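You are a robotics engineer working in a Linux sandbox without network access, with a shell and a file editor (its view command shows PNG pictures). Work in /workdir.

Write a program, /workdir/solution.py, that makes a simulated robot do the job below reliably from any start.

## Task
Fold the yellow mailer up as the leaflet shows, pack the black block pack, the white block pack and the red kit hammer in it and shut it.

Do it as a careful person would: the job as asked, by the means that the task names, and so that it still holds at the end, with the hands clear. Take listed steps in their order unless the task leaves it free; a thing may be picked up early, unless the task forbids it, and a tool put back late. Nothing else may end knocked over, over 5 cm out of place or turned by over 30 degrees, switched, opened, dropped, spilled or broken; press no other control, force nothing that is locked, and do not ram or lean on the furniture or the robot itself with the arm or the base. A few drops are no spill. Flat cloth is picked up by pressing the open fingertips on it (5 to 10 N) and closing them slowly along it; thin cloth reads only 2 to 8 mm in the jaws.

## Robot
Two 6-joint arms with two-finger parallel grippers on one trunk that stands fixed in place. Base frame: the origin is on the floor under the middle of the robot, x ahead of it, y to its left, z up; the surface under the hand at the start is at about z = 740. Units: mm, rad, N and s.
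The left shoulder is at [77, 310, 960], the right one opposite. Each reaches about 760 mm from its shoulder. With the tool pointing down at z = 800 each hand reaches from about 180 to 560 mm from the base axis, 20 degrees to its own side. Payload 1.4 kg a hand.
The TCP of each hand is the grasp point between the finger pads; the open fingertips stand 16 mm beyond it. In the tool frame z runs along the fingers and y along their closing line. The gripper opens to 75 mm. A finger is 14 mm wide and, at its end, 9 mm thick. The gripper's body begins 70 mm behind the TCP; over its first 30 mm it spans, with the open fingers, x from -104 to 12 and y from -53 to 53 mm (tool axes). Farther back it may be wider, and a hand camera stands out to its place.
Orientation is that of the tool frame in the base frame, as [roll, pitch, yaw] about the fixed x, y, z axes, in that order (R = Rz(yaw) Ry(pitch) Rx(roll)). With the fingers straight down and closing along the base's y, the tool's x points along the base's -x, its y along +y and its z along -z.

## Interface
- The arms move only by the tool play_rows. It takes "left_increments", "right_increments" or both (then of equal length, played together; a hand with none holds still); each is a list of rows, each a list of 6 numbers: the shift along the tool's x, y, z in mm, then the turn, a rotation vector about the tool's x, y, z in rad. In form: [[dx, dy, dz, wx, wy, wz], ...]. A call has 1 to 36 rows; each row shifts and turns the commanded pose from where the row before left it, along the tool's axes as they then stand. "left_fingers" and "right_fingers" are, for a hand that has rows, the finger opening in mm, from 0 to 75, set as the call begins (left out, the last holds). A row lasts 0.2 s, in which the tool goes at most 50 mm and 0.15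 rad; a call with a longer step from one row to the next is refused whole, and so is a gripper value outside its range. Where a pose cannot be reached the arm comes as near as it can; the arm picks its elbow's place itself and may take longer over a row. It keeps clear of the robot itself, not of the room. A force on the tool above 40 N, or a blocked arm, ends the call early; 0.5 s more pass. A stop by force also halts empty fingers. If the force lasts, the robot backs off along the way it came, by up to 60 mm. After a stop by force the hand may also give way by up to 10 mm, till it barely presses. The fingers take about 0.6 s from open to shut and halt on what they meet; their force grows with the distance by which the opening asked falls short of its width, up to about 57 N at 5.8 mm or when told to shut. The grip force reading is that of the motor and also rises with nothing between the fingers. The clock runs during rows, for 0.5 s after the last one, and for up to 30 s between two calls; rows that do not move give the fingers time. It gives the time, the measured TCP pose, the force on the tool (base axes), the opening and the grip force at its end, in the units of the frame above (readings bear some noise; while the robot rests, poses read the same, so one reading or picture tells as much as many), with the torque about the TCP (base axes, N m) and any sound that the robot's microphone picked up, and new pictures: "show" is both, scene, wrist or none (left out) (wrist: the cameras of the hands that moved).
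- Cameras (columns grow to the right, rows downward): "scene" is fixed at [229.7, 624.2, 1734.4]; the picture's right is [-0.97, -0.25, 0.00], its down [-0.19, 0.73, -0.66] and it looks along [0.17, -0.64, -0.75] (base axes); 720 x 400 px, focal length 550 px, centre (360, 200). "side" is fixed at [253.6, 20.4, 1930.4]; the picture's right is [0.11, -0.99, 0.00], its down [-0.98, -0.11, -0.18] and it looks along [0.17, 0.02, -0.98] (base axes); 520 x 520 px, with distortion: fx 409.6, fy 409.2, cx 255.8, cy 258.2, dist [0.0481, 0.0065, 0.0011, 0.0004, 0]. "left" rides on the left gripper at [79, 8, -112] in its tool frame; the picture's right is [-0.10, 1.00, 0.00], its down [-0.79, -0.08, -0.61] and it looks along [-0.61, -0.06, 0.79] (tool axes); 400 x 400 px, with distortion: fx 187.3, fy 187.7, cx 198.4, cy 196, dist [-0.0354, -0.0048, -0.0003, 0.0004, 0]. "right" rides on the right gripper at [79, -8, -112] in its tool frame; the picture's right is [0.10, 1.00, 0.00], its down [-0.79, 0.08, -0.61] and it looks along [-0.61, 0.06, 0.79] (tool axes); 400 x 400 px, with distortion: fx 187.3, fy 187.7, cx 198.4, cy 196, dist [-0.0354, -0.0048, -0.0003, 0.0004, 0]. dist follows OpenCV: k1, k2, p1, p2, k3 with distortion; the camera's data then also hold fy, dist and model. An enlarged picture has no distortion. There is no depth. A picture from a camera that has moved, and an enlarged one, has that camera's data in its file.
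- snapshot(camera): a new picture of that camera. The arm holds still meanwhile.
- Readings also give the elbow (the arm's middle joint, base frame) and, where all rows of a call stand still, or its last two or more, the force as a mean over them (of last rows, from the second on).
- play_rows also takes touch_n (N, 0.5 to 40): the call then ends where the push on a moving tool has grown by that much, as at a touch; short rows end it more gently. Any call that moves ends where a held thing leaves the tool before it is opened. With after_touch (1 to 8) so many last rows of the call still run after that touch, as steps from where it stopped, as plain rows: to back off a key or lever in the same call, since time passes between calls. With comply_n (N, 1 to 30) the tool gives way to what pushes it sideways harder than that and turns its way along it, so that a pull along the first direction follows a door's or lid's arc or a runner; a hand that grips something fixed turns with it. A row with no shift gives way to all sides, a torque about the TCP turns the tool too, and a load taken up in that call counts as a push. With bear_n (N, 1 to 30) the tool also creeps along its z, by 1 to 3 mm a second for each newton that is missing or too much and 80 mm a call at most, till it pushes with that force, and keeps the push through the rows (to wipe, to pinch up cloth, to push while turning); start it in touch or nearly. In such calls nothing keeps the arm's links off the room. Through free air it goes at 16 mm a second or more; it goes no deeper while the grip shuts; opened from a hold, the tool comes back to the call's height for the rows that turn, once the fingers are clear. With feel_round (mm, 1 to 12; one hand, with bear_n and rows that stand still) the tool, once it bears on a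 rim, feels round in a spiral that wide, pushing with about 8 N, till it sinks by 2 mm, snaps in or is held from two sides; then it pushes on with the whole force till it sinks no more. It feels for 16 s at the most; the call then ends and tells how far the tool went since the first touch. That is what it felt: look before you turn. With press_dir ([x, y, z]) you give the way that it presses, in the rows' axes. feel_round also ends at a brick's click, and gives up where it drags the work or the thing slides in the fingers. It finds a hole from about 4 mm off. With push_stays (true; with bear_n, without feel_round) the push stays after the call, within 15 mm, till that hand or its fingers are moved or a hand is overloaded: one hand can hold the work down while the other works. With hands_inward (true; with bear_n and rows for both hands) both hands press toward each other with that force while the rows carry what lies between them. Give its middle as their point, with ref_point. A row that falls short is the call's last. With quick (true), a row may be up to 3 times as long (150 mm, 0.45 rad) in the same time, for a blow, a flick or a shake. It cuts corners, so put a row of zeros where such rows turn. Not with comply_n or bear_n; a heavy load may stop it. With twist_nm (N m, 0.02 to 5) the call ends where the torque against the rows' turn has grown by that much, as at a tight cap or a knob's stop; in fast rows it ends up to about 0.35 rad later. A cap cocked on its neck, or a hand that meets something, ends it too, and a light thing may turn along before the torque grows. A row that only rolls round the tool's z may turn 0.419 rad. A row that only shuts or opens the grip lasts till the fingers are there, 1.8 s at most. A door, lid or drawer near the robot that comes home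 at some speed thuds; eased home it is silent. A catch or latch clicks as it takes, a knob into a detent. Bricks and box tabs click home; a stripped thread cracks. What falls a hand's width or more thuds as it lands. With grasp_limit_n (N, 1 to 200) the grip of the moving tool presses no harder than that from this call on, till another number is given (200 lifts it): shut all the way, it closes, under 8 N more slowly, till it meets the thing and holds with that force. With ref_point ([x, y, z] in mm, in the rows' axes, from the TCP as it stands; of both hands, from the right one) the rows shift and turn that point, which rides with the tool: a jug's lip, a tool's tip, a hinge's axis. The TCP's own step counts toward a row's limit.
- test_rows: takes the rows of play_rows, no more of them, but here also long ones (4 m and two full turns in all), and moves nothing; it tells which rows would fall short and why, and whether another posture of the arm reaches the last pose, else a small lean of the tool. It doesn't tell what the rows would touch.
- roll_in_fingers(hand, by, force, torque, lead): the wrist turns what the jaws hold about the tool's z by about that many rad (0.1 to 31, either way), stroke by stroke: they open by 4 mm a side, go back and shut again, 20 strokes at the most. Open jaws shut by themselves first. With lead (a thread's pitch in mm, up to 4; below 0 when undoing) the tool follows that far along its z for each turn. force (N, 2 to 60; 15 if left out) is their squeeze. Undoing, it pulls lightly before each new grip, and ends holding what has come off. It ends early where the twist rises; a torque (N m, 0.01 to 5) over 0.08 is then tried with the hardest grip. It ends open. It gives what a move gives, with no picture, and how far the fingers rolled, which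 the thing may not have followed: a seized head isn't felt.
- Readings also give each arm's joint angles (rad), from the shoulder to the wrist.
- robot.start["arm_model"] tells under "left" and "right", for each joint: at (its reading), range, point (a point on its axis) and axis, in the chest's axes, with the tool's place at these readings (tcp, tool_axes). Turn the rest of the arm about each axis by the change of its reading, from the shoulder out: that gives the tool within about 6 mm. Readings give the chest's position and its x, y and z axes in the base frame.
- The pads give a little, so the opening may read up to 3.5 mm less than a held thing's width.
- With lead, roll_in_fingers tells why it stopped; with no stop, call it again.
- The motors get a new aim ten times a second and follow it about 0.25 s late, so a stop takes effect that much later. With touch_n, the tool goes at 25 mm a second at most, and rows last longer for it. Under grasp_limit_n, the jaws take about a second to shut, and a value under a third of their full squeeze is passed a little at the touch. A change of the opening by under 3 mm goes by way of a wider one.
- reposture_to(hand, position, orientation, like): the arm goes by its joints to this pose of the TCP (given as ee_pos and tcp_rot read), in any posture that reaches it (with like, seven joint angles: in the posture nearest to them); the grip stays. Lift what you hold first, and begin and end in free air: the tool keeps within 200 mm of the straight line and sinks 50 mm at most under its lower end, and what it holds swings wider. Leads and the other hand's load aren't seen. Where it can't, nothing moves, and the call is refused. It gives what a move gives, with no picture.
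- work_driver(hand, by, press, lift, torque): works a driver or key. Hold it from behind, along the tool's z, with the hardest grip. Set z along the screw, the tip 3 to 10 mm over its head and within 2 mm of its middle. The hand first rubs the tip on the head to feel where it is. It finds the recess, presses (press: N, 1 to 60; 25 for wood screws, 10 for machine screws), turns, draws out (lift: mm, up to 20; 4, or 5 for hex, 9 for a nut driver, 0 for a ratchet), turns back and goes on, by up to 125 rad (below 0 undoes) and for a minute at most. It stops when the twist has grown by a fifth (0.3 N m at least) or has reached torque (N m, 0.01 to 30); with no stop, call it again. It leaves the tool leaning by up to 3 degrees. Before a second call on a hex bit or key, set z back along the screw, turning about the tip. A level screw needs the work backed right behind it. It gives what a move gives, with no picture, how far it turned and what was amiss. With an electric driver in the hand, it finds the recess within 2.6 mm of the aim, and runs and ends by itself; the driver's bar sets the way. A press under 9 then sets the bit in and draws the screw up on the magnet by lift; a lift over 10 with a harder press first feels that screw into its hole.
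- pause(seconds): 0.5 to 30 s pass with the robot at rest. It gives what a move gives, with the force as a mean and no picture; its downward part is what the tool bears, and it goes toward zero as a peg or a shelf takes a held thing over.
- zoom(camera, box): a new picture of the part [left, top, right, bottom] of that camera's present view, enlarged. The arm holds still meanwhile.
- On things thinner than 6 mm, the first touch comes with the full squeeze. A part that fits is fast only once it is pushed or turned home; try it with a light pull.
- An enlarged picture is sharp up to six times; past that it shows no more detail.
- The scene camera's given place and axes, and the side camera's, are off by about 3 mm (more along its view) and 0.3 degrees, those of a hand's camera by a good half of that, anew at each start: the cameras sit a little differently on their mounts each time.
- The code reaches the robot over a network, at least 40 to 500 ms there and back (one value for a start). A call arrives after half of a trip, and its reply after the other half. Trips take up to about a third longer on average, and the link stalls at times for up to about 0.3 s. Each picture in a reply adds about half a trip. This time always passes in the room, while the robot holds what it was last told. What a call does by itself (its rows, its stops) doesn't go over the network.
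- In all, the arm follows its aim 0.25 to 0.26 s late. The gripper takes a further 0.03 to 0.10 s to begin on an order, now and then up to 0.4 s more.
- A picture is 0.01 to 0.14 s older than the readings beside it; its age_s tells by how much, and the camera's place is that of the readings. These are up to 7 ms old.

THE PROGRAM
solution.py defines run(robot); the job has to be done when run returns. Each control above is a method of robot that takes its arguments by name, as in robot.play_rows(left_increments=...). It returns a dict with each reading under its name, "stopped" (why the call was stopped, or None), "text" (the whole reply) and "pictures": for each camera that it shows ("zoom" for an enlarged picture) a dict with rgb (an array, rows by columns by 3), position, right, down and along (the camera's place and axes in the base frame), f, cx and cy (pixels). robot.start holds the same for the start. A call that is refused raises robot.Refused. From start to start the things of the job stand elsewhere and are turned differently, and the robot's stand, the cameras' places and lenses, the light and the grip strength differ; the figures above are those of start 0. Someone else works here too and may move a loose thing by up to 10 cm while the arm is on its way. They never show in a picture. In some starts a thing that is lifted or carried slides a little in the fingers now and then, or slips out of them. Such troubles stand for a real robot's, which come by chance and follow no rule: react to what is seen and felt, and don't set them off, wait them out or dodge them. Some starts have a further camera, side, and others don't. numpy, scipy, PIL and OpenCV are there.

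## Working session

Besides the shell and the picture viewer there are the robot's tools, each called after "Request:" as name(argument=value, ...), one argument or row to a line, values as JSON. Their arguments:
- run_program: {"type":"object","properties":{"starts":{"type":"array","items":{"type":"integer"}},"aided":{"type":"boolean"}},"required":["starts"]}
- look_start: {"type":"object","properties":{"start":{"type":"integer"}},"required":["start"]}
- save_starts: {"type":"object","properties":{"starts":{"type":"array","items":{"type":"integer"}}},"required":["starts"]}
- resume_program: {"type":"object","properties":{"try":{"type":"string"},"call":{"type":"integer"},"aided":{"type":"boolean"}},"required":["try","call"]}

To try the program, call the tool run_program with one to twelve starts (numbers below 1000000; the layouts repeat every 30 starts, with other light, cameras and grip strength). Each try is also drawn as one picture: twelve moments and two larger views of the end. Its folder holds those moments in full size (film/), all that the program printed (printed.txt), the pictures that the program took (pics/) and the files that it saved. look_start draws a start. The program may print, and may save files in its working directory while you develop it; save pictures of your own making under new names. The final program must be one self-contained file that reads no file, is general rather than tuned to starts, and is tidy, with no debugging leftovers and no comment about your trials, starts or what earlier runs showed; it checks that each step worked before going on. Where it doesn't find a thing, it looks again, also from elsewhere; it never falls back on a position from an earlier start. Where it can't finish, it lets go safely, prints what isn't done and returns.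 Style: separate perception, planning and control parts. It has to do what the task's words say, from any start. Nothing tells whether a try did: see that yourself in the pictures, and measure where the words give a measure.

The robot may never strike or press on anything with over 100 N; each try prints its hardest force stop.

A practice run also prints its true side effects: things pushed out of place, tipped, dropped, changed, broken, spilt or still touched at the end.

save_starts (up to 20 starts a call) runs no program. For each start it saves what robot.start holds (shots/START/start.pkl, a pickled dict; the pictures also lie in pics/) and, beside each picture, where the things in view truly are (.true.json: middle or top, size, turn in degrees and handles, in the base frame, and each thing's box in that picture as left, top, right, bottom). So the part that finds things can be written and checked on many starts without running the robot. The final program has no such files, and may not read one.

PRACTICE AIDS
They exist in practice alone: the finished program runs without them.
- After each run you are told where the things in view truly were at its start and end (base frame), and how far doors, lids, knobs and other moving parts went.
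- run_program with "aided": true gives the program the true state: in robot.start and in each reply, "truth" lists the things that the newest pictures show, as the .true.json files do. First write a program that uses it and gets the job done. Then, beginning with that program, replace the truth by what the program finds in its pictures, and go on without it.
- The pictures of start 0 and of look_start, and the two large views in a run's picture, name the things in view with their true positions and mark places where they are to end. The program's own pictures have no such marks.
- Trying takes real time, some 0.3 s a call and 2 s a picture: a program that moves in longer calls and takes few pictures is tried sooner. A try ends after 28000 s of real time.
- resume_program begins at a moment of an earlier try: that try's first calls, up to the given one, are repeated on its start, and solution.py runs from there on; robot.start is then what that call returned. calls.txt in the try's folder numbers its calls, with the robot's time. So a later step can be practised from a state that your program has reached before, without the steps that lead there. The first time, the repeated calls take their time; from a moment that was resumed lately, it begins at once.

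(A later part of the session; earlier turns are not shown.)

```bash
cd /workdir; ls; ls dev; wc -l dev/*.py
```

```text
dev
pics
runs
shots
solution.py
start0
__pycache__
base0.py
calib1.pkl
calib1.py
calib2.py
calib3.py
cam.py
geo.py
mk.sh
mont.py
p0_geometry.py
p1_card.py
p2_room.py
p3_moves.py
p4_arms.py
planx.py
show.sh
x_dev.py
x_exp.py
   26 dev/base0.py
   32 dev/calib1.py
   24 dev/calib2.py
   23 dev/calib3.py
   23 dev/cam.py
   74 dev/geo.py
   13 dev/mont.py
  262 dev/p0_geometry.py
   86 dev/p1_card.py
  104 dev/p2_room.py
  352 dev/p3_moves.py
  103 dev/p4_arms.py
   11 dev/planx.py
  143 dev/x_dev.py
  152 dev/x_exp.py
 1428 total
```

```bash
cd /workdir/dev; cat p0_geometry.py p1_card.py p2_room.py
```

```text
from functools import lru_cache

import cv2
import numpy as np
from scipy.ndimage import map_coordinates
from scipy.optimize import least_squares
from scipy.spatial.distance import cdist
from scipy.spatial.transform import Rotation

# ---------------------------------------------------------------- geometry

HANDS = ("left", "right")
SIGN = {"left": 1, "right": -1}
DOWN = np.diag([-1.0, 1.0, -1.0])
UP = np.array([0.0, 0.0, 1.0])


def unit(v):
    v = np.asarray(v, float)
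    return v / np.linalg.norm(v)


def turn(axis, degrees):
    """Rotation matrix about an axis."""
    return cv2.Rodrigues(unit(axis) * np.radians(degrees))[0]


def rot_x(degrees):
    return turn((1, 0, 0), degrees)


def rot_y(degrees):
    return turn((0, 1, 0), degrees)


def rot_z(degrees):
    return turn((0, 0, 1), degrees)


def rotvec(matrix):
    return Rotation.from_matrix(matrix[:3, :3]).as_rotvec()


def frame(rotation=np.eye(3), origin=(0, 0, 0)):
    pose = np.eye(4)
    pose[:3, :3] = rotation
    pose[:3, 3] = origin
    return pose


def inverse(pose):
    return frame(pose[:3, :3].T, -pose[:3, :3].T @ pose[:3, 3])


def apply(pose, points):
    return np.asarray(points, float) @ pose[:3, :3].T + pose[:3, 3]


def hinge(point, axis, degrees):
    """Rigid turn about a line."""
    rotation = turn(axis, degrees)
    return frame(rotation, np.asarray(point, float) - rotation @ point)


def nudge(values):
    """Small pose change from a shift (mm) and a rotation vector (degrees)."""
    return frame(cv2.Rodrigues(np.radians(np.array(values[3:6], float)))[0], values[:3])


def blend(a, b, share):
    step = cv2.Rodrigues(rotvec(a[:3, :3].T @ b[:3, :3]) * share)[0]
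    return frame(a[:3, :3] @ step, a[:3, 3] + share * (b[:3, 3] - a[:3, 3]))


def gap(a, b):
    """Distance (mm) and angle (degrees) between two poses."""
    cosine = (np.trace(a[:3, :3].T @ b[:3, :3]) - 1) / 2
    return np.linalg.norm(a[:3, 3] - b[:3, 3]), np.degrees(np.arccos(np.clip(cosine, -1, 1)))


def wrench(force=(0, 0, 0), point=(0, 0, 0), moment=(0, 0, 0)):
    """A force (N) at a point and a moment (N mm), as force and moment about the origin."""
    return np.r_[force, np.cross(point, force) + moment].astype(float)


def move_wrench(pose, load):
    return wrench(pose[:3, :3] @ load[:3], pose[:3, 3], pose[:3, :3] @ load[3:])


def pointing(z, x):
    """The rotation whose z axis is `z` and whose x axis is nearest to `x`."""
    z = unit(z)
    y = unit(np.cross(z, x))
    return np.array([np.cross(y, z), y, z]).T


def heading(pose):
    return np.degrees(np.arctan2(pose[1, 0], pose[0, 0]))


def sin(degrees):
    return np.sin(np.radians(degrees))


def cos(degrees):
    return np.cos(np.radians(degrees))


def wrap(degrees):
    return (degrees + 180) % 360 - 180


# ---------------------------------------------------------------- arm model

JOINT_POINTS = np.array([[60, 0, -41], [80, 0, 0], [80, 0, 264], [325, 0, 324], [364.5, 0, 250], [325, 0, 214.7]])
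JOINT_AXES = np.array([[0, 0, 1], [0, 1, 0], [0, 1, 0], [0, 1, 0], [1, 0, 0], [0, 0, 1]], float)
JOINT_TWISTS = np.array([frame(np.cross(np.eye(3), axis), np.cross(point, axis)) - np.diag([0, 0, 0, 1])
                         for point, axis in zip(JOINT_POINTS, JOINT_AXES)])
JOINT_LOW = np.array([-148, -88, -88, -178, -88, -118.0])
JOINT_HIGH = np.array([148, 118, 85, -2, 88, 118.0])
JOINT_STIFFNESS = np.array([80, 80, 80, 10, 10, 10.0])
TIP = frame(origin=(0, 0, 16))
TIP_AT_REST = frame(DOWN, (281, 0, 83.7)) @ TIP


def read_joints(reply, hand):
    """Joint angles in degrees, counted alike for both arms from the model's rest posture."""
    angles = np.degrees(reply[hand + "_joint angles"])[[0, 1, 3, 4, 5, 6]] - [0, 0, 90, 90, 90, 0]
    return angles * [-SIGN[hand], 1, 1, 1, SIGN[hand], SIGN[hand]]


def read_tip(reply, hand):
    """Pose of the fingertips' middle as the motors give it."""
    rotation = Rotation.from_euler("xyz", reply[hand + "_tcp_rot"]).as_matrix()
    return frame(rotation, reply[hand + "_ee_pos"]) @ TIP


def link_frames(hand, joints):
    """The pose of each link, for one set of joint angles or many."""
    pose, frames = frame(origin=(0, 300 * SIGN[hand], 960)), []
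    for twist, angle in zip(JOINT_TWISTS, np.radians(joints).T):
        angle = angle[..., None, None]
        pose = pose @ (np.eye(4) + np.sin(angle) * twist + (1 - np.cos(angle)) * twist @ twist)
        frames.append(pose)
    return frames


def forward(hand, joints):
    return link_frames(hand, joints)[-1] @ TIP_AT_REST


def joint_torques(hand, joints, load):
    """What each motor bears (N m) for a load: force (N) and its moment about the base's origin (N mm)."""
    frames = link_frames(hand, joints)
    return np.array([f[:3, :3] @ axis @ (load[3:] - np.cross(apply(f, point), load[:3]))
                     for f, point, axis in zip(frames, JOINT_POINTS, JOINT_AXES)]) / 1000


def solve_joints(hand, tip):
    """Closed-form joint angles for one or many fingertip poses, and the reach (mm) that the arm has to spare."""
    wrist = tip[..., :3, :] @ (-44, 0, -182.3, 1) - (60, 300 * SIGN[hand], 960)
    base = np.arctan2(wrist[..., 1], wrist[..., 0])
    r = tip[..., :3, :3] @ DOWN
    c, s = np.cos(base)[..., None], np.sin(base)[..., None]
    ahead, aside = c * r[..., 0, :] + s * r[..., 1, :], c * r[..., 1, :] - s * r[..., 0, :]
    pitch = np.arctan2(ahead[..., 2], r[..., 2, 2])
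    yaw = -np.arcsin(np.clip(aside[..., 2], -1, 1))
    roll = np.arctan2(aside[..., 0], aside[..., 1])
    out = np.hypot(wrist[..., 0], wrist[..., 1]) - 20 + 74 * np.sin(pitch)
    up = wrist[..., 2] + 74 * np.cos(pitch)
    upper, lower, span = 264.0, np.hypot(245, 60), np.hypot(out, up)
    bend = np.arccos(np.clip((span ** 2 - upper ** 2 - lower ** 2) / (2 * upper * lower), -1, 1))
    shoulder = np.arctan2(out, up) - np.arctan2(lower * np.sin(bend), upper + lower * np.cos(bend))
    elbow = bend - np.arctan2(245, 60)
    joints = np.degrees(np.stack([base, shoulder, elbow, pitch - shoulder - elbow, yaw, roll], -1))
    return joints, upper + lower - span


def reach_margin(hand, tip):
    """Room left to the nearest joint limit (degrees) or to the stretched arm (mm)."""
    joints, spare = solve_joints(hand, tip)
    return np.minimum(spare, np.minimum(joints - JOINT_LOW, JOINT_HIGH - joints).min(-1))


class ArmErrors:
    """Where the fingertips truly are for given motor angles: joint offsets and a shift of the base."""

    def __init__(self, hand):
        self.hand = hand
        self.values = np.zeros(15)

    def true_tip(self, joints, values=None):
        values = self.values if values is None else values
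        return frame(origin=values[6:9]) @ forward(self.hand, joints + values[:6])

    def true_camera(self, joints, mount, values=None):
        values = self.values if values is None else values
        return self.true_tip(joints, values) @ nudge(values[9:15]) @ mount

    def motor_joints(self, tip, load):
        """The joint angles to command so that the soft arm truly comes to `tip` and there puts on `load`."""
        joints, _ = solve_joints(self.hand, frame(origin=-self.values[6:9]) @ tip)
        if load.any():
            joints = joints + np.degrees(joint_torques(self.hand, joints, load) / JOINT_STIFFNESS)
        return joints - self.values[:6]

    def fit(self, views):
        """views: (joints, camera mount on the hand, camera pose measured against the blank)."""
        prior = np.r_[np.full(6, 2.5), np.full(3, 10.0), np.full(3, 1.2), np.full(3, 0.2)]

        def residuals(values):
            rows = []
            for joints, mount, seen in views:
                error = inverse(self.true_camera(joints, mount, values) @ inverse(mount)) @ seen @ inverse(mount)
                rows += [*error[:3, 3], *(4 * np.degrees(rotvec(error)))]
            return np.r_[rows, values / prior]

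        fit = least_squares(residuals, self.values, loss="soft_l1", f_scale=2.0)
        self.values = fit.x
        return np.linalg.norm(fit.fun[:-15].reshape(-1, 6)[:, :3], axis=1)


def _chain(a, b, count, radius):
    return [(*p, radius) for p in np.linspace(a, b, count)]


ARM_BALLS = {
    1: np.array(_chain((80, 0, 40), (80, 0, 264), 5, 45)),
    2: np.array(_chain((110, 0, 315), (325, 0, 324), 7, 40)),
    3: np.array(_chain((365, 0, 250), (405, 0, 250), 2, 36) + [(365, 0, 295, 34)]),
}
BODY_BALLS = np.array(
    _chain((-44, 0, -112), (-44, 0, -190), 4, 32)
    + [(x, y, -85, 16) for x in (-88, -60, -32, -4) for y in (-32, 0, 32)]
    + _chain((10, 0, -135), (65, 0, -135), 4, 9) + [(88, 0, -134, 19), (-86, 0, -108, 20)])
FINGER_BALLS = np.array(
    [(-3, 4, -2, 4.5), (3, 4, -2, 4.5), (-13, 5, -13, 5), (2, 5, -13, 5), (-23, 6, -24, 6), (-10, 6, -24, 6),
     (2, 6, -24, 6), (-35, 9, -39, 9), (-17, 9, -39, 9), (0, 9, -39, 9), (-52, 12, -59, 12), (-28, 12, -58, 12),
     (-2, 12, -58, 12), (-72, 13, -71, 12), (-90, 13, -75, 12), (-45, 14, -76, 14), (-4, 14, -76, 14)], float)


def hand_balls(opening):
    """Spheres (x, y, z, radius) that cover a gripper, in the fingertips' frame."""
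    finger = FINGER_BALLS + (0, opening / 2, 0, 0)
    return np.vstack([finger, finger * (1, -1, 1, 1), BODY_BALLS])


def moved_balls(pose, balls):
    middles = balls[..., :3] @ np.swapaxes(pose[..., :3, :3], -1, -2) + pose[..., None, :3, 3]
    return np.concatenate([middles, np.broadcast_to(balls[..., 3:], (*middles.shape[:-1], 1))], -1)


def arm_balls(hand, joints, opening):
    """Spheres that cover an arm, the fingers' first, for one set of joint angles or many."""
    frames = link_frames(hand, joints)
    parts = [(frames[-1] @ TIP_AT_REST, hand_balls(opening))] + [(frames[i], b) for i, b in ARM_BALLS.items()]
    return np.concatenate([moved_balls(pose, balls) for pose, balls in parts], -2)


def ball_gap(a, b):
    a, b = a.reshape(-1, 4), b.reshape(-1, 4)
    return (cdist(a[:, :3], b[:, :3]) - a[:, None, 3] - b[None, :, 3]).min()


# ---------------------------------------------------------------- the mailer's shape
# Mailer frame: origin on the table under the floor's middle, x toward the lid, y to the left.

TABLE = 740.0
CARD = 2.8
SIDES = {"left": 1, "right": -1}


class Panel:
    """A flat piece of the blank. Its own frame sits on its crease: x points away from the crease, z is up."""

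    def __init__(self, parent, crease, outward, outline):
        self.parent = parent
        along = np.array([*outward, 0.0])
        self.flat = frame(np.array([along, np.cross(UP, along), UP]).T, (*crease, CARD / 2))
        corners = apply(inverse(self.flat), [(*p, CARD / 2) for p in outline])
        edges = np.roll(corners, -1, 0) - corners
        self.corners = corners if np.cross(corners, edges)[:, 2].sum() > 0 else corners[::-1]
        edges = np.roll(self.corners, -1, 0) - self.corners
        self.normals = np.cross(edges, UP) / np.linalg.norm(edges, axis=1)[:, None]
        self.offsets = (self.normals * self.corners).sum(1)
        self.length = self.corners[:, 0].max()
        self.stiffness = 0.0274 * np.ptp(self.corners[abs(self.corners[:, 0]) < 1, 1]) if parent else 0

    def distance(self, points):
        """Distance from the card's surface of points given in the panel's frame."""
        outside = np.maximum((points @ self.normals.T - self.offsets).max(-1), 0)
        return np.hypot(outside, np.maximum(abs(points[..., 2]) - CARD / 2, 0))


def _panels():
    def both(half):
        return half + [(u, -v) for u, v in half[::-1]]

    panels = {
        "floor": Panel(None, (0, 0), (1, 0), both([(-66.5, 108), (66.5, 108)])),
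        "front": Panel("floor", (-66.5, 0), (-1, 0), both([(-66.5, 106), (-137.7, 106)])),
        "back": Panel("floor", (66.5, 0), (1, 0), both([(66.5, 105.5), (137.5, 105.5)])),
        "lid": Panel("back", (137.5, 0), (1, 0), both([(137.5, 98), (267.3, 98)])),
        "tuck": Panel("lid", (267.3, 0), (1, 0),
                      both([(267.3, 92.7), (310, 92.7), (319, 91), (326, 86), (330.7, 79), (332.5, 70)])),
    }
    ear = [(135.5, 106), (133, 143), (119.5, 167.5), (74, 167.5), (69.7, 163.5), (69.7, 106)]
    wing = [(142, 98), (142, 104), (144.5, 113), (152.5, 128), (171, 145), (194.5, 159), (239, 159), (260, 98)]
    for side, s in SIDES.items():
        def add(name, parent, crease, outline):
            panels[f"{side} {name}"] = Panel(parent, (crease[0], s * crease[1]), (0, s), [(u, s * v) for u, v in outline])

        add("front ear", "front", (-66.5, 106), [(-u, v) for u, v in ear])
        add("back ear", "back", (66.5, 106), ear)
        add("wing", "lid", (137.5, 98), wing)
        add("outer", "floor", (0, 108), [(-68.2, 108), (-68.2, 180.2), (68.2, 180.2), (68.2, 108)])
        add("top", f"{side} outer", (0, 180.2), [(-64, 180.2), (-64, 186), (64, 186), (64, 180.2)])
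        add("inner", f"{side} top", (0, 186), [(-64, 186), (-61, 255.3), (61, 255.3), (64, 186)])
    return panels


PANELS = _panels()


@lru_cache(4000)
def _crease_frames(angles):
    frames = {}
    for (name, panel), angle in zip(PANELS.items(), angles):
        base = frames[panel.parent] @ inverse(PANELS[panel.parent].flat) if panel.parent else np.eye(4)
        c, s = cos(angle), sin(angle)
        frames[name] = base @ panel.flat @ frame([[c, 0, -s], [0, 1, 0], [s, 0, c]])
    return frames


def crease_frames(angles):
    """Every panel's frame in the mailer frame, for crease angles in degrees (flat where none is given)."""
    return _crease_frames(tuple(angles.get(name, 0) for name in PANELS))


def set_angle(most):
    """The angle that a crease keeps after it was folded this far."""
    return max(0.0, 0.557 * most - 7)


def crease_moment(name, angle, kept=0.0):
    """The moment (N mm) that holds a crease at this angle, if it has kept the angle `kept` so far."""
    elastic = max(12.6, 7 + 0.443 * abs(angle))
    return PANELS[name].stiffness * np.clip(angle - kept, -elastic, elastic)


# ---------------------------------------------------------------- planning: room for the arms

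NO_LOAD = np.zeros(6)
FINGER_COUNT, HAND_COUNT = 2 * len(FINGER_BALLS), len(hand_balls(0))
PLATE_MIDDLE, PLATE_HALF = np.array([47, 0, 822]), np.array([123, 425, 43])


class Way:
    """A pose of the fingertips, the load that the hand puts on there, and the creases' angles then."""

    def __init__(self, pose, load=NO_LOAD, angles=None):
        self.pose, self.load, self.angles = pose, load, angles


class Step:
    """One stretch of a hand's work, in the mailer's frame.

    `fingers` is the opening asked for and `width` the one expected; `touch` names what the fingers may meet."""

    def __init__(self, name, ways, fingers=None, width=None, grip=None, pace=10, touch=(), rows=1):
        self.name, self.ways, self.fingers, self.grip = name, ways, fingers, grip
        self.width = fingers if width is None else width
        self.pace, self.touch, self.rows, self.hold = pace, touch, rows, 0


def card_gap(balls, states, touch=()):
    """The least room (mm) between spheres in the mailer's frame and the card or the table, and what sets it.

    `balls` has one set of spheres for each of the card's `states`."""
    frames = [crease_frames(angles) for angles in states]
    gaps = {"table": balls[..., 2]}
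    for name, panel in PANELS.items():
        poses = np.array([f[name] for f in frames])
        gaps[name] = panel.distance((balls[..., :3] - poses[:, None, :3, 3]) @ poses[:, :3, :3])
    allowance = 11 * (np.arange(balls.shape[1]) < FINGER_COUNT)
    return min(((d - balls[..., 3] + allowance * (name in touch)).min(), name) for name, d in gaps.items())


def plate_gap(balls):
    outside = np.maximum(abs(balls[..., :3] - PLATE_MIDDLE) - PLATE_HALF, 0)
    return (np.linalg.norm(outside, axis=-1) - balls[..., 3]).min()


def margins(hand, place, angles, steps, others):
    """For each step and each kind of limit, the room that is left: (mm or degrees, what limits, step)."""
    found = []
    for step in steps:
        states = []
        for way in step.ways:
            angles = way.angles or angles
            states.append(angles)
        poses = place @ np.array([way.pose for way in step.ways])
        balls = arm_balls(hand, solve_joints(hand, poses)[0], step.width)
        gaps = [(reach_margin(hand, poses).min() - 2, "reach"), (plate_gap(balls[:, :HAND_COUNT]) - 10, "robot"),
                card_gap(moved_balls(inverse(place), balls), states, step.touch)]
        if len(others):
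            gaps.append((ball_gap(balls, others) - 15, "other arm or things"))
        found += [(room, what, step.name) for room, what in gaps]
    return found


def swept(hand, place, steps):
    """Spheres that cover all the room that an arm takes in these steps."""
    parts = []
    for step in steps:
        poses = place @ np.array([way.pose for way in step.ways[::-3]])
        parts.append(arm_balls(hand, solve_joints(hand, poses)[0], step.width).reshape(-1, 4))
    return np.vstack(parts)


def staying(steps, work):
    """These steps, and a last one in which the hand stays where it is while another's work moves the card."""
    states = [way.angles for step in work for way in step.ways if way.angles][::-2]
    last = steps[-1]
    return steps + [Step("stay", [Way(last.ways[-1].pose, angles=a) for a in states], None, last.width, touch=last.touch)]


def search(score, seeds, strides, enough, rounds=4):
    """Raise a score by changing one value at a time, from the best of some seeds, until it is enough."""
    best, values = max((score(*seed), tuple(seed)) for seed in seeds)
    strides = np.array(strides, float)
    for _ in range(rounds):
        for _ in range(6):
            before = best
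            for change in np.diag(strides)[strides > 0]:
                for sign in (1, -1):
                    while best < enough:
                        tried = tuple(values + sign * change)
                        result = score(*tried)
                        if result <= best + 0.01:
                            break
                        best, values = result, tried
            if best < before + 0.1:
                break
        strides /= 2
    return values, best


def soft_least(values, width=2.0):
    """A little under the least of the values; it rises when any of the lowest does."""
    values = np.array(values)
    return values.min() - width * np.log(np.exp((values.min() - values) / width).sum())
```

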